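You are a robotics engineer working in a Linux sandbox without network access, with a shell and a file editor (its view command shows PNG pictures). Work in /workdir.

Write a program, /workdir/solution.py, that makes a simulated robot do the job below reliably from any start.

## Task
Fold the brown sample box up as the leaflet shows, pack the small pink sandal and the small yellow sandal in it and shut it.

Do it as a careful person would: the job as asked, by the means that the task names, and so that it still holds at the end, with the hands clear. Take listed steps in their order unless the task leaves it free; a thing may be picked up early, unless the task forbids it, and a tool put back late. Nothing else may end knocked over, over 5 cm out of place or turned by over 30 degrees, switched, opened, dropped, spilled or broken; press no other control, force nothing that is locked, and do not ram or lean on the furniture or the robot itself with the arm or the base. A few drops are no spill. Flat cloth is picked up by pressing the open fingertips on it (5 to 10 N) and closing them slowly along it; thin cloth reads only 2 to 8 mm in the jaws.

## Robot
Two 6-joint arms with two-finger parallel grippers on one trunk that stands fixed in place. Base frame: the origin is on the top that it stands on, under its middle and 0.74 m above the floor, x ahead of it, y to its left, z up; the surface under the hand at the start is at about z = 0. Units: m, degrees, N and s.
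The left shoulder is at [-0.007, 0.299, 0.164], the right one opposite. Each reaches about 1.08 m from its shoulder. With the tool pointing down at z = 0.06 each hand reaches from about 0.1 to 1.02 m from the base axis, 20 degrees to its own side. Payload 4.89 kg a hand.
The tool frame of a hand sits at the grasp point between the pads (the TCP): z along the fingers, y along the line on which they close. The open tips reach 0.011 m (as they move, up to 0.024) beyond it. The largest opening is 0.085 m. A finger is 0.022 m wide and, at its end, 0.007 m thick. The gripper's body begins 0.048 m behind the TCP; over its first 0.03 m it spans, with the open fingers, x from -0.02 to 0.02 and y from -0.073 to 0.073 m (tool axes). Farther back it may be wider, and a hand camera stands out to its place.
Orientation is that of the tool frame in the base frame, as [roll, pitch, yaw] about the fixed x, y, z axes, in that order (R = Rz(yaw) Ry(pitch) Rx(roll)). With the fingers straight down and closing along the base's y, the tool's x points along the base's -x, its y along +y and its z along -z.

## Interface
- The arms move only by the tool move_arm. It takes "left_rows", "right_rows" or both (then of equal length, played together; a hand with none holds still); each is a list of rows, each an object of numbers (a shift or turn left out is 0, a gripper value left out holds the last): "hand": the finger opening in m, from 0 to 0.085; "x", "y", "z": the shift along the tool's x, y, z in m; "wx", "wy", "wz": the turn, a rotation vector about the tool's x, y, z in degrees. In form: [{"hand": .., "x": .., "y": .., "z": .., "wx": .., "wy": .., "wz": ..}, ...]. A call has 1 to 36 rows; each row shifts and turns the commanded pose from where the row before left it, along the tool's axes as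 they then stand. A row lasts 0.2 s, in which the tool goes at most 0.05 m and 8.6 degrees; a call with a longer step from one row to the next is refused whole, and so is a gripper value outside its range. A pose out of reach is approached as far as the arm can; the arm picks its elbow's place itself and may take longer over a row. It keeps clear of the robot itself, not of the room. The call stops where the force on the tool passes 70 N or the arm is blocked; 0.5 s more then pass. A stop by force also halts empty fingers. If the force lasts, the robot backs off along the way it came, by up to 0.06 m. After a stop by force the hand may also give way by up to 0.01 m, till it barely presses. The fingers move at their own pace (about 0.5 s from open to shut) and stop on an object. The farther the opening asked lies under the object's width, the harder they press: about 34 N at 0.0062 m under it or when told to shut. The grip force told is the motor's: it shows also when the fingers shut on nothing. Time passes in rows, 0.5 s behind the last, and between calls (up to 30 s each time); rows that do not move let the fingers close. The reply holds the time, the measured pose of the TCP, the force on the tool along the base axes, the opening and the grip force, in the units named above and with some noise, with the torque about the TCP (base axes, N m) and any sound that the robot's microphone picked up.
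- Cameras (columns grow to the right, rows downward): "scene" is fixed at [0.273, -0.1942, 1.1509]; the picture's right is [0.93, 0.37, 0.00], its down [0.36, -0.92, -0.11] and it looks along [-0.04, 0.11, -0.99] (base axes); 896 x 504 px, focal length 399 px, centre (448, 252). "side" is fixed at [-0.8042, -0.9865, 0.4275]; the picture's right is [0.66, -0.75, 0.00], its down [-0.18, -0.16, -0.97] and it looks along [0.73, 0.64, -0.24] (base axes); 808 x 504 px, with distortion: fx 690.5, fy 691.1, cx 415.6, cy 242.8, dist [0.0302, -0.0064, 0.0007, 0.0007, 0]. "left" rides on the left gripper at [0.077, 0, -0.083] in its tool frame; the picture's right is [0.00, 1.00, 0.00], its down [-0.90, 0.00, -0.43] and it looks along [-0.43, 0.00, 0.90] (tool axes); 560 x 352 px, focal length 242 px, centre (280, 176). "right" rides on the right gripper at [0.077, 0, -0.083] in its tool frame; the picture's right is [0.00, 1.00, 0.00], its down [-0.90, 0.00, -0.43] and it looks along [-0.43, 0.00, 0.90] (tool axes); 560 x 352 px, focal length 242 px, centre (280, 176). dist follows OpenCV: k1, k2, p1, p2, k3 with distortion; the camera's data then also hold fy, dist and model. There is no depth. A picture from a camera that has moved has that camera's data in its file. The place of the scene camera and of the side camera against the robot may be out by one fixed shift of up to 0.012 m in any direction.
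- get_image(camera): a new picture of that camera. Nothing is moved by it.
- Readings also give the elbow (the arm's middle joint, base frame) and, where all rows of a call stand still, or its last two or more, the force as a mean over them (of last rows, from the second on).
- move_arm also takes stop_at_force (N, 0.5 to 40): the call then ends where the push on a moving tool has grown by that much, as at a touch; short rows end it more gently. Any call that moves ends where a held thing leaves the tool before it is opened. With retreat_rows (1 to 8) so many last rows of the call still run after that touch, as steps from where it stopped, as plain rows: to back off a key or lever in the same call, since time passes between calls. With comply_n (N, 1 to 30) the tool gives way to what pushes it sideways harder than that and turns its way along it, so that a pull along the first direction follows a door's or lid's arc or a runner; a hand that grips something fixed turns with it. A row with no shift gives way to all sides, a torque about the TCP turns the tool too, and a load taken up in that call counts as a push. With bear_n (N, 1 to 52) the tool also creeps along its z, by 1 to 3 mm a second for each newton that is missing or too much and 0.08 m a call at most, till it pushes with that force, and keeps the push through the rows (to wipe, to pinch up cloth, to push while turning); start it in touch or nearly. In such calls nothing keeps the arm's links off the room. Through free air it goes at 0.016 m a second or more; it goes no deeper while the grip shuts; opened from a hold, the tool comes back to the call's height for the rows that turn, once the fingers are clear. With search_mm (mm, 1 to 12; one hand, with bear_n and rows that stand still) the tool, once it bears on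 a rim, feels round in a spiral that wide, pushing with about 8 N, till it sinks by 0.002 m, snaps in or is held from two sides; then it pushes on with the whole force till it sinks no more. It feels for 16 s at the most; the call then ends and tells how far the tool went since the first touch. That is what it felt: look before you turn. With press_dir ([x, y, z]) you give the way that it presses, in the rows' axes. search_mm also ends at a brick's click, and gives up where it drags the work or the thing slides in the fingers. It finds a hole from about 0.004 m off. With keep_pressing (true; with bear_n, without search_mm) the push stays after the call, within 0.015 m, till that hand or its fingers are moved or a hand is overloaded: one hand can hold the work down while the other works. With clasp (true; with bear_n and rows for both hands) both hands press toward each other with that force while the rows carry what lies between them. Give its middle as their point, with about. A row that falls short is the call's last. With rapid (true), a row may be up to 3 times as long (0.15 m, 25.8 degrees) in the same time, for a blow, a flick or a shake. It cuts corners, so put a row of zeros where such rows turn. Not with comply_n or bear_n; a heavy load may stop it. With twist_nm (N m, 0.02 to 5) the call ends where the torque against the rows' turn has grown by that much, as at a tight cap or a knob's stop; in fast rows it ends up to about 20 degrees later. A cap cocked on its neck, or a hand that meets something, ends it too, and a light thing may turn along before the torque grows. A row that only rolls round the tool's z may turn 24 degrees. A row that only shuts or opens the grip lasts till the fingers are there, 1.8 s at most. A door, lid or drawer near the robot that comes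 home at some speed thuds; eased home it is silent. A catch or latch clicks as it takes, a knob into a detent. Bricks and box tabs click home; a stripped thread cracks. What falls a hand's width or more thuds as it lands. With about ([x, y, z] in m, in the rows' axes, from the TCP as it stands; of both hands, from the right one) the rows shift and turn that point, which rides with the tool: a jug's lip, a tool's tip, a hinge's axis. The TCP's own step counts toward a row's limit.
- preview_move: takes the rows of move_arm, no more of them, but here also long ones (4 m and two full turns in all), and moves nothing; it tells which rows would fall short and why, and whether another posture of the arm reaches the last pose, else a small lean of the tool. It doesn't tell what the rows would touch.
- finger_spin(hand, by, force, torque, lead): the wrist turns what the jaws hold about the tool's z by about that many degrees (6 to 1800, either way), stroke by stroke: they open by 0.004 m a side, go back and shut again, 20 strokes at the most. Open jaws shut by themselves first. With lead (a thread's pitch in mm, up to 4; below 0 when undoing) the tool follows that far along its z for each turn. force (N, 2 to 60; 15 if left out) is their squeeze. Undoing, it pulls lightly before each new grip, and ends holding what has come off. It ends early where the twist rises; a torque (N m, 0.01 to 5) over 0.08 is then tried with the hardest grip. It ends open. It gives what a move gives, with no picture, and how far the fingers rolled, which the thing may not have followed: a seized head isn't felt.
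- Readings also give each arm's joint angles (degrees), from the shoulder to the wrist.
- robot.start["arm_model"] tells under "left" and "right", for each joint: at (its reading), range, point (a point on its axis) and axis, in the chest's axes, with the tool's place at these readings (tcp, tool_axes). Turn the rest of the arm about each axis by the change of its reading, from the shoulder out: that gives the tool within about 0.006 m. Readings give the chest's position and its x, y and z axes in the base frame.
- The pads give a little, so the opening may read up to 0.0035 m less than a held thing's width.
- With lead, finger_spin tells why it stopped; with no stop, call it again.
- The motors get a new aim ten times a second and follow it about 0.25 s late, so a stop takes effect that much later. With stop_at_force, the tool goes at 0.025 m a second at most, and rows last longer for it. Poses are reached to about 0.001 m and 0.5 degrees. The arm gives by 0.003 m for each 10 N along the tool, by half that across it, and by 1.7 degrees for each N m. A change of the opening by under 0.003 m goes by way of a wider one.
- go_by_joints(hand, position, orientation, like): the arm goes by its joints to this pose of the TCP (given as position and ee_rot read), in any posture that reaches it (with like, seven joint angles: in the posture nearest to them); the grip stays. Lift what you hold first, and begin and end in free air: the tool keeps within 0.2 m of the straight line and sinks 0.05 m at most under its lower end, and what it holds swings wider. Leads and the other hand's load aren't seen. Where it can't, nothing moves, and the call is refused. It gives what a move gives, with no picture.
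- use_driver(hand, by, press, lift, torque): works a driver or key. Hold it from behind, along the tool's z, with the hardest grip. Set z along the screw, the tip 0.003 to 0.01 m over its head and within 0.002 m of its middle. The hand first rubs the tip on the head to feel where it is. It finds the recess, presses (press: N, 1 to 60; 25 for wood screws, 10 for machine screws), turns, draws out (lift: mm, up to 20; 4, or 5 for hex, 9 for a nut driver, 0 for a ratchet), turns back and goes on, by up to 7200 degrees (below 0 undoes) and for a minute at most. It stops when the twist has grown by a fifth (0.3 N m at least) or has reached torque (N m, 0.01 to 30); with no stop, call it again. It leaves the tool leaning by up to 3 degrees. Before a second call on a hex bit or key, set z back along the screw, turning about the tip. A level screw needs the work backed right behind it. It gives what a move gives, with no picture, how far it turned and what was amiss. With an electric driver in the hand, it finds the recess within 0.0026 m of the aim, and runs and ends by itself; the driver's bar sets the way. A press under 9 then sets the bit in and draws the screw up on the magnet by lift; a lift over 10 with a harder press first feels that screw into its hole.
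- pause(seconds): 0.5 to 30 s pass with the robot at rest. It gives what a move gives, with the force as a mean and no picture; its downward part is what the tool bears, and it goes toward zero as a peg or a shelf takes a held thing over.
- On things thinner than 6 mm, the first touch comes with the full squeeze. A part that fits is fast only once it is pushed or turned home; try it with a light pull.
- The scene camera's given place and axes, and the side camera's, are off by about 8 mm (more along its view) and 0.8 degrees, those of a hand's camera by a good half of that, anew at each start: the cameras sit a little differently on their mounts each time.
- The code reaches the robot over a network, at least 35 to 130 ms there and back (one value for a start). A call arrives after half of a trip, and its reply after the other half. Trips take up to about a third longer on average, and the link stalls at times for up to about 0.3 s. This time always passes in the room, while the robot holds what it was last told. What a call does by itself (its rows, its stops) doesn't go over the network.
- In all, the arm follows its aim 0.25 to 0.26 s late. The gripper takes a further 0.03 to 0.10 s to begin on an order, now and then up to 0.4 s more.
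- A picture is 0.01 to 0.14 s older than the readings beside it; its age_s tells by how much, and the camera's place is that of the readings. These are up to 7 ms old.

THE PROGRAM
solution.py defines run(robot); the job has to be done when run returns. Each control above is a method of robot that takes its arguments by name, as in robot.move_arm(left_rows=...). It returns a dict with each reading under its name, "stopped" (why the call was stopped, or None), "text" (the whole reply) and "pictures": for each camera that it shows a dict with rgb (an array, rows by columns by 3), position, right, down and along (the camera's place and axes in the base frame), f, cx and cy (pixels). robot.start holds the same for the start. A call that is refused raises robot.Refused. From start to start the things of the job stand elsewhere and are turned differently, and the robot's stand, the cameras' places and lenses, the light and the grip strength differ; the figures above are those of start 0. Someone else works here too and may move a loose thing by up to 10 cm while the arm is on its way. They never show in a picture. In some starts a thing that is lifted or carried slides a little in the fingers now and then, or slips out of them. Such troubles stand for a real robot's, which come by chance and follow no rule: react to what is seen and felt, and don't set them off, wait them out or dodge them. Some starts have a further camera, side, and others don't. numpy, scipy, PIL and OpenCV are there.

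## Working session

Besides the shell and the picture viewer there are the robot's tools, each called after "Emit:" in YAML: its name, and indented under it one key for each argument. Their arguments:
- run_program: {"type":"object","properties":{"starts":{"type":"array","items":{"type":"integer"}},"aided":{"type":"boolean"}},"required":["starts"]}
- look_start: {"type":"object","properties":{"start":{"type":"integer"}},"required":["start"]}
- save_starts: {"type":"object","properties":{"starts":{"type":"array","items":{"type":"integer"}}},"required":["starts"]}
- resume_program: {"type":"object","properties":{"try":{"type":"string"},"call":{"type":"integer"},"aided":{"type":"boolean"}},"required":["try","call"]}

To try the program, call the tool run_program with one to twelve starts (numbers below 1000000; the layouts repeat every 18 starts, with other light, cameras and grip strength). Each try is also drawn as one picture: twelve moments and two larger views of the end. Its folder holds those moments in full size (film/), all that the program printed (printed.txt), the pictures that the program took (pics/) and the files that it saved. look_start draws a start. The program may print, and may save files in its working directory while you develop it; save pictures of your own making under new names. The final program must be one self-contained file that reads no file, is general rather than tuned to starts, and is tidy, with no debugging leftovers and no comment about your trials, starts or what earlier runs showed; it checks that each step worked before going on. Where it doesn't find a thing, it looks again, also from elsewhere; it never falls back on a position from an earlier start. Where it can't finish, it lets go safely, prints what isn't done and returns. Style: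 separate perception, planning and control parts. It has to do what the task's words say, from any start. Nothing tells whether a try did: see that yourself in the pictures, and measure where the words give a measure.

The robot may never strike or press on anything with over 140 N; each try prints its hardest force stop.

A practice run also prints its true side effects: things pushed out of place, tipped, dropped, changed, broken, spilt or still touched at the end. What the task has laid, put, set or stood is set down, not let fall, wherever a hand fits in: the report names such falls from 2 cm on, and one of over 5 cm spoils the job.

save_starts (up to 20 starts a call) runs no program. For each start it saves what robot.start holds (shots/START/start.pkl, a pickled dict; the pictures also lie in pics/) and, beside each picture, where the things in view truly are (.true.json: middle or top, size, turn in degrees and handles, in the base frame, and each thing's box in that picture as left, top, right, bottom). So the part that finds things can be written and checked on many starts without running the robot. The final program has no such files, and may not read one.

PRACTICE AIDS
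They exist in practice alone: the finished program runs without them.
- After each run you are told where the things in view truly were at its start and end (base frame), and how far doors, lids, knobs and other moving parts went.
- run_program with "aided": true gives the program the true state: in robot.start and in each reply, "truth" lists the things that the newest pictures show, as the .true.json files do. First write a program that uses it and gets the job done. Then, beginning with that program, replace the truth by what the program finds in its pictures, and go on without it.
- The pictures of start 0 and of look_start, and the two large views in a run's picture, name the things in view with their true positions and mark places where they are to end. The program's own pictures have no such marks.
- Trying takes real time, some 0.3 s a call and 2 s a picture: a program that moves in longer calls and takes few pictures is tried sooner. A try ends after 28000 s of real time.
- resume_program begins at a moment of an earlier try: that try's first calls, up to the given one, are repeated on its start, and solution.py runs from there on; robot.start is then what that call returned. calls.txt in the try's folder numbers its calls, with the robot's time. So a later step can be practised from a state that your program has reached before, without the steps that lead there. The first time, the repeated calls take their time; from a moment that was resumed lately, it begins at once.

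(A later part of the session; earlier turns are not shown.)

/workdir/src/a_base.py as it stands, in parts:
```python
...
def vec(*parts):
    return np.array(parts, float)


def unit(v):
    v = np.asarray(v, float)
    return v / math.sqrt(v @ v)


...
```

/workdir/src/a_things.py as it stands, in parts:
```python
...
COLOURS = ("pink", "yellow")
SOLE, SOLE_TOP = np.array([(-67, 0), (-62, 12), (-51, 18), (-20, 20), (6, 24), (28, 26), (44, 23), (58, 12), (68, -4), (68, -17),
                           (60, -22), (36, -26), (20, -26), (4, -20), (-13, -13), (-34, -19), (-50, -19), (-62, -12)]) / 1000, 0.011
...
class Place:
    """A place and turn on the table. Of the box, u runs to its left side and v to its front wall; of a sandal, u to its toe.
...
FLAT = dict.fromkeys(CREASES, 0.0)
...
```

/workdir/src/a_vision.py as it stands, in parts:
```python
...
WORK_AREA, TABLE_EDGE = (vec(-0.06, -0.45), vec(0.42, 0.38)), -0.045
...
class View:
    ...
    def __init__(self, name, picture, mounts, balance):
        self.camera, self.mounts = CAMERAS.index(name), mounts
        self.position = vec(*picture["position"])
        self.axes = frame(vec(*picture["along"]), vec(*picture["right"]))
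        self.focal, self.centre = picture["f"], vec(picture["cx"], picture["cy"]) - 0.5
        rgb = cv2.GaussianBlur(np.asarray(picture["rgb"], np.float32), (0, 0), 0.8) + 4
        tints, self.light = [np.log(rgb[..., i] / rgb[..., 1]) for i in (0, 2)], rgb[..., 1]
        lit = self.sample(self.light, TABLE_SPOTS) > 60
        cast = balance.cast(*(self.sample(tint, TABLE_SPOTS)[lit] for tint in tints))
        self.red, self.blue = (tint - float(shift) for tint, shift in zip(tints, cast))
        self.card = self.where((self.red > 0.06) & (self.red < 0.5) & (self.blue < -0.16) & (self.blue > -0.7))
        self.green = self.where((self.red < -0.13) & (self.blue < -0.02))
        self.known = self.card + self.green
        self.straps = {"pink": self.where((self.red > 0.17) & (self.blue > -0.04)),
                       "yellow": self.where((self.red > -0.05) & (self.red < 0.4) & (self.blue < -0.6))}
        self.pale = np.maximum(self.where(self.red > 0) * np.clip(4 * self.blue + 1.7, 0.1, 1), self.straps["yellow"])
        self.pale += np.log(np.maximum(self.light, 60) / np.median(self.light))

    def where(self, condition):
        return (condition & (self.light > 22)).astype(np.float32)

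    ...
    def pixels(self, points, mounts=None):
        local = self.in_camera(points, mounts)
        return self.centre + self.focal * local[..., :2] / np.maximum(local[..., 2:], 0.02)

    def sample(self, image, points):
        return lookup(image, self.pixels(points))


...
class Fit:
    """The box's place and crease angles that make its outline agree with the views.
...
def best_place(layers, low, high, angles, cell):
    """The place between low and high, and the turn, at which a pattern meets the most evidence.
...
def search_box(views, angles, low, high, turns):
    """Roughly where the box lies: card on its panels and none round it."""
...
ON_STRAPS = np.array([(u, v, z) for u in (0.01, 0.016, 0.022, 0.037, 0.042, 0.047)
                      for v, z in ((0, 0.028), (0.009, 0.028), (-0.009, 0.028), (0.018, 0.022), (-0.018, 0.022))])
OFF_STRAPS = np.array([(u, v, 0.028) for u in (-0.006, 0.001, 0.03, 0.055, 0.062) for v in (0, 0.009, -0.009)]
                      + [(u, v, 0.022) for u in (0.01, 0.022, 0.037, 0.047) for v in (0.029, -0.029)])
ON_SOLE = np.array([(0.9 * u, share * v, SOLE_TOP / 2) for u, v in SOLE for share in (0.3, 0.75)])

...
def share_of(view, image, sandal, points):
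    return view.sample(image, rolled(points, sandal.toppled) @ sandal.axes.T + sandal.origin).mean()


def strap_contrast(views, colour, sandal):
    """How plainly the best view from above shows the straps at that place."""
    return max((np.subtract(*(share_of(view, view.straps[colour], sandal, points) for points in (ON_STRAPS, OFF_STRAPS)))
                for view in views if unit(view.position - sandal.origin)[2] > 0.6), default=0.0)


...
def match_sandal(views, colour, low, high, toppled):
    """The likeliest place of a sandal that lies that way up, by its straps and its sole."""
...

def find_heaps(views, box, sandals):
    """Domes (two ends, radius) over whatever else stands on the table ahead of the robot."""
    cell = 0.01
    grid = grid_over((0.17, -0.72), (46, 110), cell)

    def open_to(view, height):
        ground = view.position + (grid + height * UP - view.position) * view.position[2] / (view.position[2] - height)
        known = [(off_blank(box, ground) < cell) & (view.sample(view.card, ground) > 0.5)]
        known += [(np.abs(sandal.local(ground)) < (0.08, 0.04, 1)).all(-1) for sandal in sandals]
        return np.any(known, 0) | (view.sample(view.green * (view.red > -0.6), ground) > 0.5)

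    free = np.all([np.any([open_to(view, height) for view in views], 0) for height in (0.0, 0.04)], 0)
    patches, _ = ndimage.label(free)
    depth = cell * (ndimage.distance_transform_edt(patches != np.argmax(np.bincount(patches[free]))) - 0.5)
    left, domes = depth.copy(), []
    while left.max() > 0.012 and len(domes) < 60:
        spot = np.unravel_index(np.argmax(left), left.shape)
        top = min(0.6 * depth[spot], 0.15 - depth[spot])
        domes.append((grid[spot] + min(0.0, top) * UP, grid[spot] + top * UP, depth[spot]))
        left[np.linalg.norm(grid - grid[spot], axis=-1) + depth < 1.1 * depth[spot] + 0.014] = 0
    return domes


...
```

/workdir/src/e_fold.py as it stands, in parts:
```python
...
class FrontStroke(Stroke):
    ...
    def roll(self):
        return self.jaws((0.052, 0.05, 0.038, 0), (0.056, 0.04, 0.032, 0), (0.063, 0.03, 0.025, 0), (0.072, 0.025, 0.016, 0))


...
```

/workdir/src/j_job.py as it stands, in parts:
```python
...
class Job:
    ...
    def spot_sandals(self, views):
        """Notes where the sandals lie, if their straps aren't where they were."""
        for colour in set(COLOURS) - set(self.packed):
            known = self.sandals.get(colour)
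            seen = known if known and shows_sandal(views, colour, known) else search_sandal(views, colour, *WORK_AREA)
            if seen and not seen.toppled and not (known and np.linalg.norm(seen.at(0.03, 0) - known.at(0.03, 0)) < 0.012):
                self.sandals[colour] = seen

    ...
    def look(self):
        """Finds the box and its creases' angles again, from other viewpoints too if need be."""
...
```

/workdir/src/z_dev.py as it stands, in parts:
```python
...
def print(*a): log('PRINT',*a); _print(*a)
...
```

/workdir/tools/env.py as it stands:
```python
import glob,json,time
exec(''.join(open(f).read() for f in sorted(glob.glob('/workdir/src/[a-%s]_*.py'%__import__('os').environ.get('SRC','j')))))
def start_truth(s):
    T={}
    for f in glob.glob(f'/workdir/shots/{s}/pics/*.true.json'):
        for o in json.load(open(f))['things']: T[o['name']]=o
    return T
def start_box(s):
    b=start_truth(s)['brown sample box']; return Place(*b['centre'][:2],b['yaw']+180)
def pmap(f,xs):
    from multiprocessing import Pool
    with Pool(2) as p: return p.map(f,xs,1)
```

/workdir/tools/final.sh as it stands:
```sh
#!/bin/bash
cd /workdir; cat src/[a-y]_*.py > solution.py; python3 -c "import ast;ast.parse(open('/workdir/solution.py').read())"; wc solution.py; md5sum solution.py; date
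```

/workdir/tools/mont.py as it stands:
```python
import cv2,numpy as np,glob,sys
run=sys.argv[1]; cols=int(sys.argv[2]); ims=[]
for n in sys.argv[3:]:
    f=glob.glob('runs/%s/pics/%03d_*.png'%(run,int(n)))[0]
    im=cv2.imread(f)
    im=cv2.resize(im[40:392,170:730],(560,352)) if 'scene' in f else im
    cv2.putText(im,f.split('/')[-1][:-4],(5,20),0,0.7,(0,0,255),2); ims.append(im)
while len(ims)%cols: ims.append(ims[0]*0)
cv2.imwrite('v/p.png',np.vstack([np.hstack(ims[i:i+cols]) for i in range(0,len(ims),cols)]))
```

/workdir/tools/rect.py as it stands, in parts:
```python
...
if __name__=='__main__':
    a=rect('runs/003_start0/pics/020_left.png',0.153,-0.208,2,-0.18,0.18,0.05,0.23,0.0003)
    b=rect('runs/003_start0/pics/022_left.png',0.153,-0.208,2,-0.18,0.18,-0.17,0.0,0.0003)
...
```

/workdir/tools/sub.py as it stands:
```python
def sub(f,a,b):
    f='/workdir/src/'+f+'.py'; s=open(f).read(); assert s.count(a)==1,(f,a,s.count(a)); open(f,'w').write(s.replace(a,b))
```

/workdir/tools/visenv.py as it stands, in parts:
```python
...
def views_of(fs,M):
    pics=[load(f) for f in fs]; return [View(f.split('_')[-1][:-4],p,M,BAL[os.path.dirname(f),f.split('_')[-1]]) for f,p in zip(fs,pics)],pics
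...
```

Emit:
run_program:
  starts: [80,91]
  aided: true

```text
start 80: the program ran to its end; ended at 122 s after 90 calls; force stops 0; side effects: none; picture: runs/107_start80/film.png
truly, at the start (base frame, m): brown sample box middle [0.115, -0.206, 0.002], turned -178.0 degrees; small pink sandal middle [0.103, 0.128, 0.015], turned -9.0 degrees; brown sample box inside top [0.115, -0.208, 0.003], turned -178.0 degrees; small yellow sandal middle [0.133, 0.05, 0.015], turned 0.0 degrees; grey t-shirt middle [0.43, -0.019, 0.047]; brown sample box left lid wing middle [0.243, -0.431, 0.002], turned to 0.0 degrees (shut 90.0, open 0.0); brown sample box left back ear middle [0.25, -0.314, 0.002], turned to 0.0 degrees (shut 90.0, open 0.0); box leaflet middle [0.627, -0.323, 0.133], turned -89.0 degrees; folded teal t-shirt middle [0.467, -0.724, 0.029], turned -89.0 degrees; folded teal t-shirt middle [0.484, -0.719, 0.009], turned -91.0 degrees; brown sample box left front ear middle [0.241, -0.089, 0.002], turned to -0.0 degrees (shut 90.0, open 0.0); brown sample box lid flap middle [0.127, -0.538, 0.002], turned to 0.0 degrees (shut 90.0, open 0.0); brown sample box lid middle [0.123, -0.432, 0.002], turned to 0.0 degrees (shut 90.0, open 0.0); brown sample box left side middle [0.246, -0.201, 0.002], turned to 0.0 degrees (shut 90.0, open 0.0); brown sample box back wall middle [0.119, -0.322, 0.002], turned to -0.0 degrees (shut 90.0, open 0.0); bent shank middle [0.257, 0.212, 0.035], turned 0.0 degrees
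truly, at the end (base frame, m): brown sample box middle [0.115, -0.206, 0.002], turned -178.0 degrees; small pink sandal middle [0.103, 0.128, 0.015], turned -9.0 degrees; brown sample box inside top [0.115, -0.208, 0.003], turned -178.0 degrees; small yellow sandal middle [0.129, 0.007, 0.024], turned 4.0 degrees; brown sample box inner wall middle [0.108, -0.026, 0.002], turned to -0.0 degrees (shut 90.0, open 0.0); brown sample box wall top middle [0.11, -0.058, 0.002], turned to -0.0 degrees (shut 90.0, open 0.0); brown sample box front wall middle [0.111, -0.09, 0.002], turned to -0.0 degrees (shut 90.0, open 0.0); brown sample box left front ear middle [0.241, -0.089, 0.002], turned to -0.0 degrees (shut 90.0, open 0.0); brown sample box right front ear middle [-0.019, -0.098, 0.002], turned to -0.0 degrees (shut 90.0, open 0.0); bent shank middle [0.257, 0.212, 0.035], turned 0.0 degrees; brown sample box left side middle [0.246, -0.201, 0.002], turned to 0.0 degrees (shut 90.0, open 0.0); brown sample box right side middle [-0.016, -0.211, 0.002], turned to 0.0 degrees (shut 90.0, open 0.0); grey t-shirt middle [0.43, -0.019, 0.047]; right footbed middle [0.311, 0.294, 0.033], turned 0.0 degrees; brown sample box back wall middle [0.119, -0.322, 0.002], turned to -0.0 degrees (shut 90.0, open 0.0); brown sample box left back ear middle [0.25, -0.314, 0.002], turned to 0.0 degrees (shut 90.0, open 0.0)
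truly, parts that move: brown sample box left lid wing turns from 90 (shut) to 0 (open) degrees: 0 at the start, 0 to 0 on the way, 0 at the end; brown sample box left back ear turns from 90 (shut) to 0 (open) degrees: 0 at the start, 0 to 0 on the way, 0 at the end; brown sample box left front ear turns from 90 (shut) to 0 (open) degrees: -0 at the start, -0 to -0 on the way, -0 at the end; brown sample box lid flap turns from 90 (shut) to 0 (open) degrees: 0 at the start, 0 to 0 on the way, 0 at the end; brown sample box lid turns from 90 (shut) to 0 (open) degrees: 0 at the start, 0 to 0 on the way, 0 at the end; brown sample box left side turns from 90 (shut) to 0 (open) degrees: 0 at the start, 0 to 0 on the way, 0 at the end; brown sample box back wall turns from 90 (shut) to 0 (open) degrees: -0 at the start, -0 to -0 on the way, -0 at the end; brown sample box front wall turns from 90 (shut) to 0 (open) degrees: -0 at the start, -0 to -0 on the way, -0 at the end
Trouble with the step 'right it': the yellow sandal isn't where it was
Trouble with the step 'right it': the yellow sandal isn't where it was
Trouble with the step 'right it': the yellow sandal isn't where it was
Trouble with the step 'right it': the yellow sandal isn't where it was
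Trouble with the step 'right it': the yellow sandal isn't where it was

start 91: the program ran to its end; ended at 94 s after 44 calls; force stops 0; side effects: none; picture: runs/107_start91/film.png
truly, at the start (base frame, m): brown sample box middle [0.108, -0.205, 0.002], turned 173.0 degrees; small pink sandal middle [0.107, 0.219, 0.015], turned 37.0 degrees; brown sample box inside top [0.108, -0.207, 0.003], turned 173.0 degrees; small yellow sandal middle [0.143, 0.078, 0.015], turned -32.0 degrees; grey t-shirt middle [0.43, 0.031, 0.047]; folded teal t-shirt middle [0.467, -0.674, 0.029], turned -89.0 degrees; folded teal t-shirt middle [0.484, -0.669, 0.009], turned -91.0 degrees; box leaflet middle [0.63, -0.261, 0.133], turned -90.0 degrees; brown sample box left front ear middle [0.251, -0.109, 0.002], turned to -0.0 degrees (shut 90.0, open 0.0); jewel stud middle [0.438, 0.284, 0.022], turned 0.0 degrees; brown sample box left lid wing middle [0.2, -0.448, 0.002], turned to 0.0 degrees (shut 90.0, open 0.0); bent shank middle [0.257, 0.262, 0.035], turned 0.0 degrees; brown sample box left side middle [0.238, -0.221, 0.002], turned to 0.0 degrees (shut 90.0, open 0.0); brown sample box left back ear middle [0.225, -0.333, 0.002], turned to 0.0 degrees (shut 90.0, open 0.0); tall silver strap middle [0.47, 0.352, 0.034], turned 0.0 degrees; low glitter strap middle [0.524, 0.352, 0.025], turned 0.0 degrees
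truly, at the end (base frame, m): brown sample box middle [0.108, -0.205, 0.002], turned 173.0 degrees; small pink sandal middle [0.107, 0.219, 0.015], turned 37.0 degrees; brown sample box inside top [0.108, -0.207, 0.003], turned 173.0 degrees; small yellow sandal middle [0.23, 0.168, 0.015], turned -19.0 degrees; bent shank middle [0.257, 0.262, 0.035], turned 0.0 degrees; brown sample box inner wall middle [0.129, -0.027, 0.002], turned to -0.0 degrees (shut 90.0, open 0.0); right footbed middle [0.311, 0.344, 0.033], turned 0.0 degrees; brown sample box wall top middle [0.126, -0.058, 0.002], turned to -0.0 degrees (shut 90.0, open 0.0); brown sample box front wall middle [0.122, -0.09, 0.002], turned to -0.0 degrees (shut 90.0, open 0.0); grey t-shirt middle [0.43, 0.031, 0.047]; jewel stud middle [0.438, 0.284, 0.022], turned 0.0 degrees; brown sample box left front ear middle [0.251, -0.109, 0.002], turned to -0.0 degrees (shut 90.0, open 0.0); brown sample box right front ear middle [-0.008, -0.078, 0.002], turned to -0.0 degrees (shut 90.0, open 0.0); right slotted sole middle [0.311, 0.455, 0.033], turned 0.0 degrees; tall silver strap middle [0.47, 0.352, 0.034], turned 0.0 degrees; low glitter strap middle [0.524, 0.352, 0.025], turned 0.0 degrees
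truly, parts that move: brown sample box left front ear turns from 90 (shut) to 0 (open) degrees: -0 at the start, -0 to -0 on the way, -0 at the end; brown sample box left lid wing turns from 90 (shut) to 0 (open) degrees: 0 at the start, 0 to 0 on the way, 0 at the end; brown sample box left side turns from 90 (shut) to 0 (open) degrees: 0 at the start, 0 to 0 on the way, 0 at the end; brown sample box left back ear turns from 90 (shut) to 0 (open) degrees: 0 at the start, 0 to 0 on the way, 0 at the end; brown sample box front wall turns from 90 (shut) to 0 (open) degrees: -0 at the start, -0 to -0 on the way, -0 at the end; brown sample box back wall turns from 90 (shut) to 0 (open) degrees: -0 at the start, -0 to -0 on the way, -0 at the end; brown sample box right side turns from 90 (shut) to 0 (open) degrees: 0 at the start, 0 to 0 on the way, 0 at the end; brown sample box wall top turns from 90 (shut) to 0 (open) degrees: -0 at the start, -0 to -0 on the way, -0 at the end
```

```bash
cd /workdir; tools/final.sh; for d in $(ls -d runs/107_*); do echo $d; cut -c1-125 $d/log.txt | grep -v " reach \| topple " | head -48; done
```

```text
  2105  13301 108590 solution.py
9f32adabac7d85d9d1e461765e2c783d  solution.py
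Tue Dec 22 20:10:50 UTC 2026
runs/107_start80
STEP find the box #0 t0 20:09:24 None None
FOUND (129,17,7.0) -1 [0.129, 0.007, 0.024] 4.0 90
STEP right it #38 t69 20:10:02 (116,-207,2.2) [0.5 -0.7 0.2]
transfer -0.019 ('left', "waist's edge", 0, 0, -38, '(45,220,-150.0)') 0.0s
sandal yellow None None (0.024, 90)
PRINT Trouble with the step 'right it': the yellow sandal isn't where it was
FIT #52 t85 (116,-206,2.2) [0.6 -0.0 0.2] 213 13 [0.4 0.6 0.1]   0.2s
STEP right it #52 t85 20:10:13 (116,-206,2.2) [0.6 -0.0 0.2]
transfer -0.019 ('left', "heel's edge", 0, 0, -38, '(45,220,-150.0)') 0.0s
sandal yellow (127,-3,-4.5) [-2.7 -9.8 -8.5] (0.024, 90)
sandal yellow (123,20,6.5) [-5.1 13.4 2.5] (0.024, 90)
PRINT Trouble with the step 'right it': the yellow sandal isn't where it was
FIT #60 t94 (116,-206,2.1) [0.6 0.3 0.1] 190 0 [0.4 0.6 0.1]   0.2s
STEP right it #60 t94 20:10:20 (116,-206,2.1) [0.6 0.3 0.1]
transfer -0.019 ('left', "waist's edge", 0, 0, -38, '(45,220,-150.0)') 0.0s
sandal yellow (125,-3,-4.5) [-4.7 -9.7 -8.5] (0.024, 90)
sandal yellow (129,19,7.0) [0.8 12.0 3.0] (0.024, 90)
PRINT Trouble with the step 'right it': the yellow sandal isn't where it was
FIT #74 t105 (115,-206,2.2) [0.5 -0.2 0.2] 212 11 [0.4 0.6 0.1]   0.3s
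STEP right it #74 t105 20:10:30 (115,-206,2.2) [0.5 -0.2 0.2]
transfer -0.019 ('left', "waist's edge", 0, 0, -38, '(45,220,-150.0)') 0.0s
sandal yellow (128,-15,2.5) [-2.5 -21.9 -1.5] (0.024, 90)
sandal yellow (124,21,5.0) [-4.0 14.3 1.0] (0.024, 90)
PRINT Trouble with the step 'right it': the yellow sandal isn't where it was
FIT #82 t115 (116,-206,2.1) [0.6 0.1 0.1] 193 1 [0.4 0.6 0.1]   0.2s
STEP right it #82 t115 20:10:38 (116,-206,2.1) [0.6 0.1 0.1]
transfer -0.019 ('left', "waist's edge", 0, 0, -38, '(45,220,-150.0)') 0.0s
sandal yellow (126,-15,7.0) [-4.5 -21.7 3.0] (0.024, 90)
sandal yellow (134,-23,20.0) [2.9 -30.3 16.0] (0.024, 90)
PRINT Trouble with the step 'right it': the yellow sandal isn't where it was
FIT #90 t120 (116,-206,2.1) [0.6 0.0 0.1] 187 1 [0.4 0.6 0.1]   0.3s
EXC Failed('right it') [('run', 2186), ('main', 2208), ('persist', 2181), ('persist', 1823)]
END #90 t120 20:10:45  shirt=430,-20
runs/107_start91
STEP find the box #0 t0 20:09:24 None None
sandal yellow (156,107,-31.5) [-2.2 -11.8 -0.5] (0.024, 90)
FOUND (156,107,-31.5) 1 [0.164, 0.116, 0.024] -31.0 90
STEP right it #32 t71 20:10:21 (109,-204,-6.5) [0.9 0.7 0.3]
transfer -0.019 ('left', "heel's edge", 180, 0, 38, '(225,160,0.0)') 0.0s
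sandal yellow (151,109,-33.0) [-7.5 -12.7 -2.0] (0.024, 90)
 #35 move_sandal l 3 [-31 335 109] F [0 0 0] w34.9 [-1 -1] -1   
 #36 move_sandal l 12 [-31 335  49] F [-1  0  0] w34.9 [-1 -1] -1   
 #37 move_sandal l 4 [-31 335  49] F [0 1 0] w9.6 [-1 -1] -1   
 #38 carry_sandal l 5 [-28 336 172] F [ 0  0 -1] w9.6 [-1 -1] -1   
 #40 carry_sandal l 5 [ 31 367  61] F [-1  1 -1] w9.6 [-1 -1] -1   
 #41 carry_sandal l 3 [ 31 367  43] F [ 0  0 -1] w9.6 [-1 -1] -1   
 #42 move_sandal l 4 [ 31 367  43] F [-1  0  0] w28.3 [-1 -1] -1   
 #43 move_sandal l 4 [ 32 367 174] F [1 1 0] w28.3 [-1 -1] -1   
sandal yellow (228,168,-18.5) [-1.9 -0.7 0.5] (0.015, 0)
AFTER (228,168,-18.5) [0.23, 0.168, 0.015] -19.0 0
notopple no room to topple
notopple no room to topple
END #44 t94 20:10:39  shirt=430,32
```

```bash
cd /workdir; cat > /tmp/t3.py <<'E'
exec(open('/workdir/tools/visenv.py').read())
from multiprocessing import Pool
fmt=lambda p:p and '(%.0f,%.0f,%.0f,%d)'%(*p.origin[:2]*1000,p.angle,p.toppled)
def one(d):
    M=np.zeros((3,7)); fs=[f for f in sorted(glob.glob(d+'/pics/*.png')) if '/000_' not in f]
    V,_=views_of(fs[:11],M); Fit(V,search_box(V[3:],FLAT,*WORK_AREA,range(0,360,4)),FLAT,calibrate=True)
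    N={int(f.split('/')[-1][:3]):f for f in fs}; out=[]
    for n,f in N.items():
        if n>int(fs[10].split('/')[-1][:3]) and n-1 not in N and 'scene' not in f:
            g=[f]+([N[n+1]] if n+1 in N and (n+2 not in N or 'scene' in N[n+2]) else [])
            W,_=views_of(g,M)
            for c in COLOURS if '107' not in d else ['yellow']:
                H=[match_sandal(W,c,vec(-0.02,-0.2),vec(0.3,0.27),k) for k in (0,1,-1)]
                out.append((d[5:],n,len(g),c,[(fmt(h),round(float(strap_contrast(W,c,h)),2),round(float(max(share_of(v,v.green,h,ON_SOLE) for v in W)),2)) for h in H],W[0].pixels(H[0].origin).round()))
    return out
if __name__=='__main__':
    with Pool(2) as p:
        for R in p.imap(one,['runs/107_start80','runs/107_start91','runs/102_start70','runs/102_start68','runs/103_start79','runs/102_start83']):
            for r in R:
                if max(h[1] for h in r[4])>0.35: print(r[0][-2:],*r[1:4],*(['%s %.2f %.2f |'%h for h in r[4]] if '107' in r[0] else ['%.2f %.2f |'%h[1:] for h in r[4]]),r[5],flush=True)
E
time python3 /tmp/t3.py; ls runs/107_start80/pics/*left.png | tail -22 | sed 's/.*\///;s/_left.png//' | tr '\n' ' '
```

```text
80 27 2 yellow (133,50,0,0) 0.94 0.00 | (131,47,-10,1) 0.68 0.01 | (133,58,-1,-1) 0.64 0.00 | [342. 138.]
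80 39 2 yellow (102,127,-8,0) 0.00 0.00 | (128,-18,11,1) 0.59 0.00 | (131,18,5,-1) 0.33 0.00 | [226. 144.]
80 42 2 yellow (103,127,-8,0) 0.00 0.00 | (140,-28,22,1) 0.71 0.00 | (130,15,4,-1) 0.35 0.00 | [240. 131.]
80 45 2 yellow (135,19,-8,0) 0.81 0.42 | (133,-19,5,1) 0.70 0.14 | (129,17,7,-1) 0.63 0.00 | [438. 135.]
80 49 1 yellow (157,-36,92,0) 0.45 0.04 | (143,-30,32,1) 0.57 0.00 | (122,20,5,-1) 0.49 0.00 | [333. 106.]
80 51 2 yellow (184,8,-172,0) 0.42 0.36 | (145,-27,32,1) 0.54 0.00 | (124,20,5,-1) 0.43 0.00 | [288.  79.]
80 54 2 yellow (103,127,-8,0) 0.00 0.00 | (140,-28,22,1) 0.68 0.00 | (130,15,4,-1) 0.35 0.00 | [240. 130.]
80 57 2 yellow (134,19,-8,0) 0.83 0.44 | (133,-19,5,1) 0.70 0.14 | (130,18,8,-1) 0.64 0.04 | [438. 134.]
80 64 1 yellow (136,-17,52,0) 0.41 0.13 | (134,-23,15,1) 0.63 0.00 | (125,20,5,-1) 0.54 0.00 | [312. 102.]
80 66 2 yellow (158,-36,103,0) 0.46 0.00 | (135,-24,20,1) 0.53 0.00 | (123,20,6,-1) 0.54 0.00 | [321.  99.]
80 72 1 yellow (152,-38,96,0) 0.43 0.00 | (130,-18,16,1) 0.61 0.00 | (125,20,5,-1) 0.50 0.00 | [335. 106.]
80 74 2 yellow (184,8,-172,0) 0.43 0.36 | (133,-22,20,1) 0.56 0.00 | (126,21,5,-1) 0.45 0.00 | [291.  76.]
80 77 2 yellow (103,128,-8,0) 0.00 0.00 | (140,-28,22,1) 0.71 0.00 | (130,15,4,-1) 0.35 0.00 | [240. 130.]
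80 80 2 yellow (135,19,-8,0) 0.79 0.42 | (133,-19,5,1) 0.71 0.13 | (129,19,7,-1) 0.70 0.02 | [439. 134.]
80 87 1 yellow (149,-37,92,0) 0.39 0.00 | (129,-18,16,1) 0.59 0.00 | (125,20,5,-1) 0.46 0.00 | [334. 113.]
80 89 2 yellow (154,-37,97,0) 0.44 0.00 | (134,-23,20,1) 0.55 0.00 | (124,21,5,-1) 0.55 0.00 | [321. 104.]
80 95 1 yellow (149,-37,92,0) 0.41 0.02 | (129,-18,16,1) 0.65 0.00 | (126,20,5,-1) 0.46 0.00 | [336. 107.]
80 97 2 yellow (157,-35,92,0) 0.45 0.00 | (134,-23,20,1) 0.56 0.00 | (124,20,5,-1) 0.44 0.00 | [322.  96.]
91 28 2 yellow (144,80,-32,0) 1.00 0.00 | (140,76,-36,1) 0.69 0.00 | (144,85,-25,-1) 0.80 0.00 | [323. 134.]
91 40 2 yellow (213,138,-132,0) 0.50 0.67 | (156,107,-32,1) 0.37 0.00 | (155,108,-32,-1) 0.00 0.00 | [233.  66.]
91 44 1 yellow (171,94,3,0) 0.41 0.64 | (151,109,-33,1) 0.42 0.00 | (201,78,150,-1) 0.45 0.25 | [279. 189.]
91 56 1 yellow (228,168,-18,0) 0.79 0.00 | (222,163,-31,1) 0.51 0.07 | (220,167,-11,-1) 0.53 0.00 | [187. 190.]
70 28 2 pink 0.59 0.03 | 0.00 0.00 | 0.00 0.00 | [246. 187.]
70 28 2 yellow 0.99 0.00 | 0.70 0.00 | 0.67 0.00 | [325. 113.]
70 32 1 yellow 1.00 0.00 | 0.55 0.00 | 0.54 0.00 | [272. 124.]
70 44 1 yellow 1.00 0.00 | 0.54 0.01 | 0.52 0.00 | [276. 123.]
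70 361 1 pink 0.98 0.00 | 0.53 0.01 | 0.53 0.00 | [296. 123.]
70 371 1 pink 1.00 0.00 | 0.56 0.00 | 0.51 0.00 | [296. 126.]
70 371 1 yellow 0.46 0.01 | 0.36 0.00 | 0.00 0.00 | [223. 281.]
70 380 1 pink 0.75 0.00 | 0.58 0.00 | 0.68 0.00 | [547.  92.]
70 380 1 yellow 1.00 0.00 | 0.61 0.03 | 0.64 0.07 | [281. 164.]
70 391 1 pink 0.70 0.00 | 0.70 0.00 | 0.71 0.00 | [222. 170.]
70 391 1 yellow 1.00 0.00 | 0.70 0.00 | 0.67 0.00 | [280. 168.]
68 28 2 pink 0.97 0.00 | 0.89 0.00 | 0.84 0.03 | [252. 187.]
68 28 2 yellow 0.88 0.00 | 0.70 0.00 | 0.75 0.00 | [350. 100.]
68 32 1 yellow 0.99 0.00 | 0.54 0.03 | 0.56 0.00 | [271. 120.]
68 44 1 pink 0.47 0.00 | 0.77 0.00 | 0.72 0.00 | [317.  -8.]
68 44 1 yellow 0.97 0.00 | 0.55 0.01 | 0.55 0.00 | [272. 123.]
68 323 2 pink 1.00 0.00 | 0.77 0.00 | 0.75 0.00 | [537.  55.]
68 323 2 yellow 0.87 0.00 | 0.63 0.00 | 0.76 0.16 | [487. 122.]
68 353 1 pink 0.89 0.00 | 0.46 0.00 | 0.36 0.00 | [272.  76.]
68 353 1 yellow 0.77 0.00 | 0.43 0.17 | 0.45 0.00 | [141.  64.]
68 363 1 pink 0.97 0.00 | 0.76 0.00 | 0.67 0.00 | [272.  83.]
68 372 1 pink 0.48 0.00 | 0.48 0.00 | 0.00 0.00 | [ 45. 184.]
68 372 1 yellow 0.98 0.00 | 0.56 0.01 | 0.56 0.00 | [284. 122.]
68 382 1 pink 0.99 0.00 | 0.75 0.00 | 0.68 0.00 | [214. 120.]
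68 382 1 yellow 1.00 0.00 | 0.50 0.00 | 0.55 0.00 | [286. 123.]
79 27 2 pink 1.00 0.00 | 0.65 0.19 | 0.61 0.01 | [225. 167.]
79 27 2 yellow 1.00 0.00 | 0.76 0.00 | 0.84 0.00 | [313. 152.]
79 30 1 yellow 0.98 0.00 | 0.49 0.01 | 0.51 0.00 | [278. 123.]
79 43 1 pink 0.98 0.28 | 0.78 0.00 | 0.70 0.00 | [313.  55.]
79 43 1 yellow 0.83 0.00 | 0.48 0.03 | 0.37 0.00 | [283. 180.]
79 56 1 pink 1.00 0.00 | 0.75 0.00 | 0.81 0.00 | [203. 174.]
79 56 1 yellow 0.76 0.00 | 0.37 0.03 | 0.40 0.00 | [280. 179.]
79 63 2 pink 0.96 0.00 | 0.74 0.11 | 0.69 0.00 | [559.  65.]
79 63 2 yellow 0.91 0.00 | 0.71 0.01 | 0.66 0.01 | [527.  29.]
79 67 2 pink 0.96 0.00 | 0.67 0.00 | 0.66 0.00 | [313. 294.]
79 67 2 yellow 0.94 0.00 | 0.71 0.00 | 0.65 0.00 | [336. 272.]
79 90 2 pink 0.98 0.00 | 0.67 0.00 | 0.99 0.06 | [539.  86.]
79 90 2 yellow 0.92 0.00 | 0.68 0.00 | 0.64 0.00 | [511.  53.]
79 94 2 pink 0.96 0.00 | 0.67 0.00 | 0.67 0.00 | [303. 297.]
79 94 2 yellow 0.94 0.00 | 0.68 0.00 | 0.68 0.00 | [325. 276.]
79 118 2 pink 0.97 0.00 | 0.67 0.00 | 0.92 0.08 | [544.  85.]
79 118 2 yellow 0.88 0.00 | 0.66 0.00 | 0.69 0.00 | [514.  52.]
79 123 2 pink 1.00 0.00 | 0.66 0.00 | 0.67 0.01 | [302. 293.]
79 123 2 yellow 0.90 0.00 | 0.67 0.00 | 0.64 0.01 | [324. 273.]
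79 164 2 pink 1.00 0.00 | 0.81 0.00 | 0.95 0.12 | [518.  47.]
79 164 2 yellow 0.95 0.00 | 0.71 0.00 | 0.70 0.00 | [484.   8.]
79 235 2 pink 0.96 0.00 | 0.85 0.00 | 0.90 0.12 | [503.  79.]
79 235 2 yellow 0.92 0.00 | 0.70 0.03 | 0.70 0.06 | [468.  45.]
79 238 2 pink 0.97 0.00 | 0.70 0.00 | 0.67 0.00 | [308. 272.]
79 238 2 yellow 0.92 0.00 | 0.65 0.14 | 0.53 0.08 | [331. 249.]
79 405 1 pink 1.00 0.00 | 0.59 0.04 | 0.55 0.01 | [298. 164.]
79 405 1 yellow 0.34 0.00 | 0.48 0.00 | 0.64 0.00 | [361. 206.]
79 415 1 pink 1.00 0.00 | 0.67 0.00 | 0.69 0.00 | [299. 166.]
79 423 1 yellow 0.97 0.00 | 0.49 0.03 | 0.53 0.00 | [302. 123.]
79 433 1 pink 1.00 0.00 | 0.59 0.00 | 0.59 0.00 | [379. 123.]
79 433 1 yellow 0.99 0.00 | 0.77 0.00 | 0.57 0.00 | [302. 123.]
83 28 2 pink 0.99 0.00 | 0.71 0.14 | 0.75 0.11 | [242. 191.]
83 28 2 yellow 0.97 0.00 | 0.66 0.00 | 0.67 0.06 | [323.  92.]
83 32 1 yellow 0.98 0.00 | 0.52 0.03 | 0.52 0.00 | [279. 118.]
83 41 2 pink 0.99 0.00 | 0.71 0.03 | 0.73 0.12 | [210. 208.]
83 41 2 yellow 0.96 0.00 | 0.68 0.00 | 0.66 0.01 | [234. 142.]
83 354 1 pink 1.00 0.00 | 0.52 0.02 | 0.50 0.00 | [298. 118.]
83 364 1 pink 1.00 0.00 | 0.78 0.00 | 0.55 0.00 | [303. 120.]
83 373 1 pink 0.94 0.28 | 0.56 0.00 | 0.61 0.00 | [477. 168.]
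83 373 1 yellow 0.98 0.00 | 0.53 0.02 | 0.61 0.02 | [276. 171.]
83 384 1 pink 0.80 0.00 | 0.67 0.00 | 0.62 0.00 | [214. 171.]
83 384 1 yellow 1.00 0.00 | 0.63 0.00 | 0.68 0.00 | [277. 173.]
039 042 045 049 051 054 057 060 064 066 069 072 074 077 080 083 087 089 092 095 097 100 
real	0m27.131s
user	0m49.345s
sys	0m1.076s
```

```bash
cd /workdir; python3 tools/mont.py 107_start80 3 39 45 49; cp v/p.png /tmp/a.png; python3 tools/mont.py 107_start91 3 40 44 56; python3 -c "
import cv2,numpy as np
cv2.imwrite('v/p.png',np.vstack([cv2.imread('/tmp/a.png')[:260],cv2.imread('v/p.png')[:260]]))"
```

```text
(no output)
```

View /workdir/v/p.png

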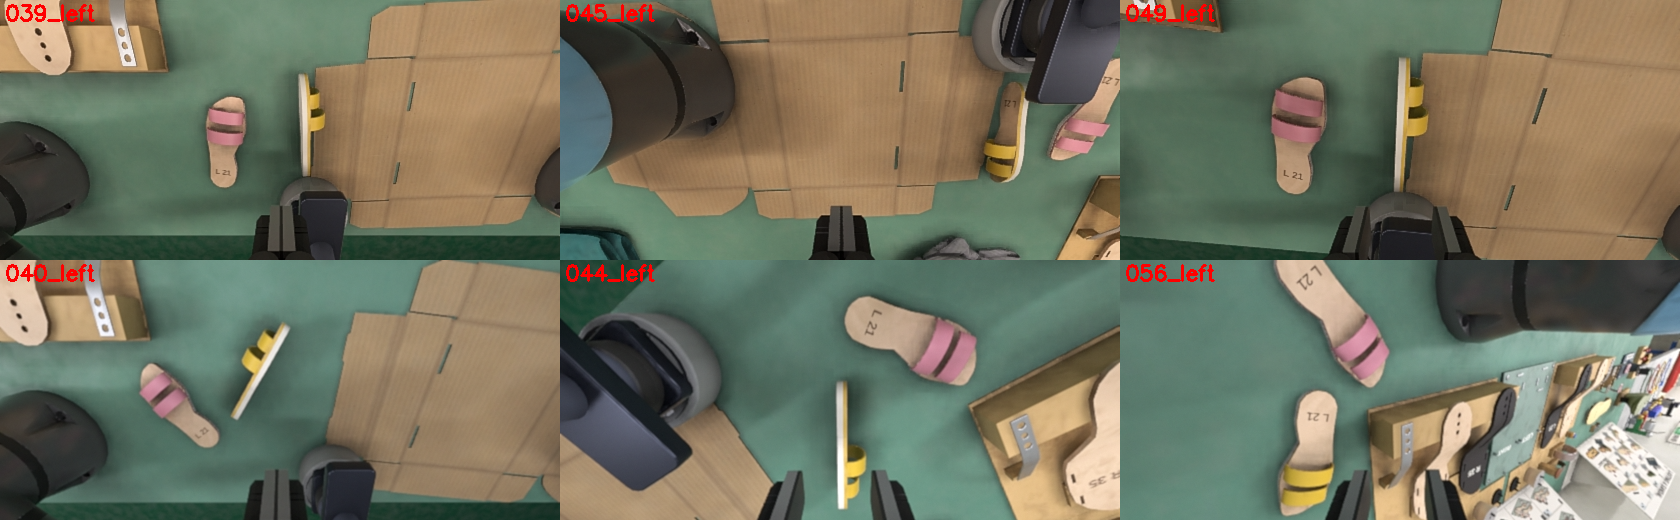

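```bash
cd /workdir; cat > /tmp/e.py <<'E'
exec(open('/workdir/tools/sub.py').read())
sub('a_vision','''        self.known = self.card + self.green
''','''        self.known = self.card + self.green
        self.white = self.where((np.abs(self.red) < 0.12) & (np.abs(self.blue + 0.05) < 0.15) & (self.light > 1.1 * np.median(self.light)))
''')
s=open('/workdir/src/a_vision.py').read()
a=s.index('ON_SOLE = '); b=s.index('def find_heaps')
s=s[:a]+'''STRIPES = {toppled: [np.array([(u, v, z) for u, v in (*SOLE, *(SOLE + np.roll(SOLE, 1, 0)) / 2) if toppled * v < -0.011 for z in heights])
                     for heights in ((0.002,), (-0.009, 0.014))] for toppled in (1, -1)}


def rolled(points, toppled):
    """A sandal's points as they lie when it has toppled to that side, drawn in a little toward its sole."""
    u, v, z = points.T
    return np.column_stack([u, 0.8 * toppled * (z - SOLE_TOP / 2), 0.004 * np.round((0.025 - toppled * v) / 0.004)]) if toppled else points


def contrast(views, mask, sandal, patterns):
    """By how much more the mask covers the first of the sandal's patterns than the second, in the best view from above."""
    on, off = (rolled(points, sandal.toppled) @ sandal.axes.T + sandal.origin for points in patterns)
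    return max((view.sample(mask(view), on).mean() - view.sample(mask(view), off).mean()
                for view in views if unit(view.position - sandal.origin)[2] > 0.6), default=0.0)


def shows_sandal(views, colour, sandal, least=0.4):
    """Whether a view from above shows the straps at that place."""
    return contrast(views, lambda view: view.straps[colour], sandal, (ON_STRAPS, OFF_STRAPS)) > least


def stripe(views, sandal):
    """How plainly the white edge of a toppled sandal's sole shows."""
    return contrast(views, lambda view: view.white, sandal, STRIPES[sandal.toppled])


def match_sandal(views, colour, low, high, toppled):
    """The likeliest place of a sandal that lies that way up, by its straps and its sole."""
    along = np.roll(SOLE, -1, 0) - np.roll(SOLE, 1, 0)
    outward = along[:, ::-1] * vec(-1, 1) / np.hypot(*along.T)[:, None]

    def straps(places):
        return sum(view.sample(view.straps[colour], places) for view in views) * (places[..., 0] > TABLE_EDGE)

    def sole(places):
        return sum(view.sample(view.white if toppled else view.pale, places) for view in views)

    sandal = Place(0, 0, 0)
    for cell, turns in ((0.004, np.arange(0, 360, 5 if toppled else 10)), (0.001, np.arange(-12, 13, 1.5))):
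        rims = [np.array([(*point, SOLE_TOP) for point in SOLE + side * (cell + 0.001) * outward]) for side in (-1, 1)]
        layers = [(ON_STRAPS, 1.0, straps), (OFF_STRAPS, -0.7, straps)]
        layers += zip(STRIPES[toppled], (1.2, -0.6), [sole] * 2) if toppled else zip(rims, (0.6, -0.6), [sole] * 2)
        sandal = best_place([(rolled(points, toppled), *rest) for points, *rest in layers], low, high, sandal.angle + turns, cell)
        low, high = sandal.origin[:2] - 0.008, sandal.origin[:2] + 0.008
    return Place(*sandal.origin[:2], sandal.angle, toppled)


def search_sandal(views, colour, low, high):
    """The sandal's place, on its sole or on its edge; None if no view shows it."""
    flat = match_sandal(views, colour, low, high, 0)
    if not shows_sandal(views, colour, flat, 0.88):
        for sandal in (match_sandal(views, colour, low, high, side) for side in (1, -1)):
            if stripe(views, sandal) > 0.7 and shows_sandal(views, colour, sandal):
                return sandal
    return flat if shows_sandal(views, colour, flat) else None


'''+s[b:]
open('/workdir/src/a_vision.py','w').write(s)
sub('j_job','''"""Notes where the sandals lie, if their straps aren't where they were."""''','''"""Notes where the sandals lie, if their straps aren't where they were. One that seems toppled is left to a closer look."""''')
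E
python3 /tmp/e.py; cat > /tmp/t3.py <<'E'
exec(open('/workdir/tools/visenv.py').read())
from multiprocessing import Pool
fmt=lambda p:p and '(%.0f,%.0f,%.0f,%d)'%(*p.origin[:2]*1000,p.angle,p.toppled)
def one(d):
    M=np.zeros((3,7)); fs=[f for f in sorted(glob.glob(d+'/pics/*.png')) if '/000_' not in f]
    V,_=views_of(fs[:11],M); Fit(V,search_box(V[3:],FLAT,*WORK_AREA,range(0,360,4)),FLAT,calibrate=True)
    N={int(f.split('/')[-1][:3]):f for f in fs}; out=[]
    for n,f in N.items():
        top=('107_start80' in d and n>30) or ('107_start91' in d and 30<n<50) or ('103_start80' in d and n>410)
        if '103_start80' in d and not top: continue
        if n>int(fs[10].split('/')[-1][:3]) and n-1 not in N and 'scene' not in f:
            g=[f]+([N[n+1]] if n+1 in N and (n+2 not in N or 'scene' in N[n+2]) else [])
            W,_=views_of(g,M)
            for c in COLOURS if not top else ['yellow']:
                H=[match_sandal(W,c,*WORK_AREA,k) for k in (0,1,-1)]
                C=[float(contrast(W,lambda v:v.straps[c],h,(ON_STRAPS,OFF_STRAPS))) for h in H]
                k=max((1,2),key=lambda k:stripe(W,H[k])*(C[k]>0.3))
                out.append((top,d[5:8]+'/'+d[14:],n,len(g),c[0],C[0],fmt(H[k]),C[k],float(stripe(W,H[k]))))
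    return out
if __name__=='__main__':
    with Pool(2) as p:
        R=sum(p.map(one,['runs/107_start80','runs/107_start91','runs/103_start80']+['runs/102_start%d'%k for k in (68,69,70,77,83,85,132)]+['runs/103_start%d'%k for k in (79,81,82,87,103)],1),[])
    for r in R:
        if r[0] or (r[7]>0.3 and r[8]>0.35): print(*[('%.2f'%x if isinstance(x,float) else x) for x in r])
    print(len(R))
E
time python3 /tmp/t3.py
```

```text
True 107/80 39 2 y 0.00 (127,17,6,-1) 0.45 0.84
True 107/80 42 2 y 0.00 (131,17,4,-1) 0.59 0.77
True 107/80 45 2 y 0.81 (132,16,7,-1) 0.66 0.77
True 107/80 49 1 y 0.40 (123,17,4,-1) 0.55 0.77
True 107/80 51 2 y 0.29 (124,17,5,-1) 0.56 0.81
True 107/80 54 2 y 0.00 (131,17,4,-1) 0.56 0.77
True 107/80 57 2 y 0.83 (131,16,7,-1) 0.67 0.73
True 107/80 64 1 y 0.44 (125,16,6,-1) 0.64 0.83
True 107/80 66 2 y 0.38 (125,18,5,-1) 0.51 0.82
True 107/80 72 1 y 0.41 (127,16,6,-1) 0.52 0.85
True 107/80 74 2 y 0.39 (124,16,6,-1) 0.54 0.85
True 107/80 77 2 y 0.00 (131,17,4,-1) 0.59 0.77
True 107/80 80 2 y 0.79 (129,15,8,-1) 0.77 0.65
True 107/80 87 1 y 0.34 (128,17,4,-1) 0.44 0.85
True 107/80 89 2 y 0.38 (125,18,5,-1) 0.51 0.82
True 107/80 95 1 y 0.36 (128,16,6,-1) 0.47 0.88
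True 107/80 97 2 y 0.40 (124,16,6,-1) 0.57 0.81
True 107/91 40 2 y 0.50 (154,109,-33,1) 0.56 0.93
True 107/91 44 1 y 0.41 (157,105,-32,1) 0.40 1.00
True 103/80 419 2 y 0.33 (198,175,118,1) 0.71 0.94
True 103/80 422 2 y 0.47 (199,172,118,1) 0.65 0.92
True 103/80 431 1 y 0.45 (199,171,117,1) 0.37 1.00
True 103/80 433 2 y 0.46 (199,171,116,1) 0.60 1.00
True 103/80 442 1 y 0.49 (198,172,118,1) 0.71 0.99
True 103/80 449 2 y 0.40 (188,168,117,1) 0.55 1.00
True 103/80 458 2 y 0.42 (188,169,117,1) 0.74 0.95
True 103/80 461 2 y 0.45 (189,167,117,1) 0.61 1.00
True 103/80 464 1 y 0.47 (189,169,118,1) 0.39 1.00
True 103/80 466 2 y 0.48 (189,167,116,1) 0.64 0.99
True 103/80 475 2 y 0.41 (190,167,120,1) 0.52 0.68
True 103/80 478 1 y 0.37 (190,169,118,1) 0.50 1.00
True 103/80 493 1 y 0.45 (190,164,122,1) 0.47 1.00
True 103/80 495 2 y 0.49 (189,168,116,1) 0.63 1.00
True 103/80 504 2 y 0.47 (189,168,120,1) 0.71 0.81
True 103/80 508 1 y 0.44 (190,167,118,1) 0.40 1.00
True 103/80 510 2 y 0.47 (189,168,117,1) 0.62 1.00
False 102/77 28 2 y 0.93 (204,77,-13,-1) 0.73 0.41
False 102/85 364 1 y 0.73 (331,118,147,1) 0.46 0.50
False 102/132 90 2 p 1.00 (75,210,-60,-1) 0.71 0.44
False 102/132 90 2 y 0.84 (59,105,-175,-1) 0.58 0.44
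False 103/79 67 2 y 0.94 (32,130,155,-1) 0.67 0.37
False 103/79 90 2 y 0.92 (32,130,154,-1) 0.69 0.37
False 103/79 94 2 y 0.94 (44,156,155,1) 0.67 0.36
False 103/79 118 2 y 0.88 (31,128,159,-1) 0.63 0.41
False 103/79 238 2 y 0.92 (44,156,155,1) 0.67 0.35
False 103/81 114 2 p 1.00 (144,137,176,1) 0.77 0.37
False 103/81 201 2 p 1.00 (149,135,2,-1) 0.77 0.38
False 103/81 204 2 p 0.95 (150,153,8,-1) 0.76 0.40
False 103/82 32 2 p 0.96 (19,168,-121,1) 0.77 0.39
276
real	1m27.353s
user	2m41.990s
sys	0m1.773s
```

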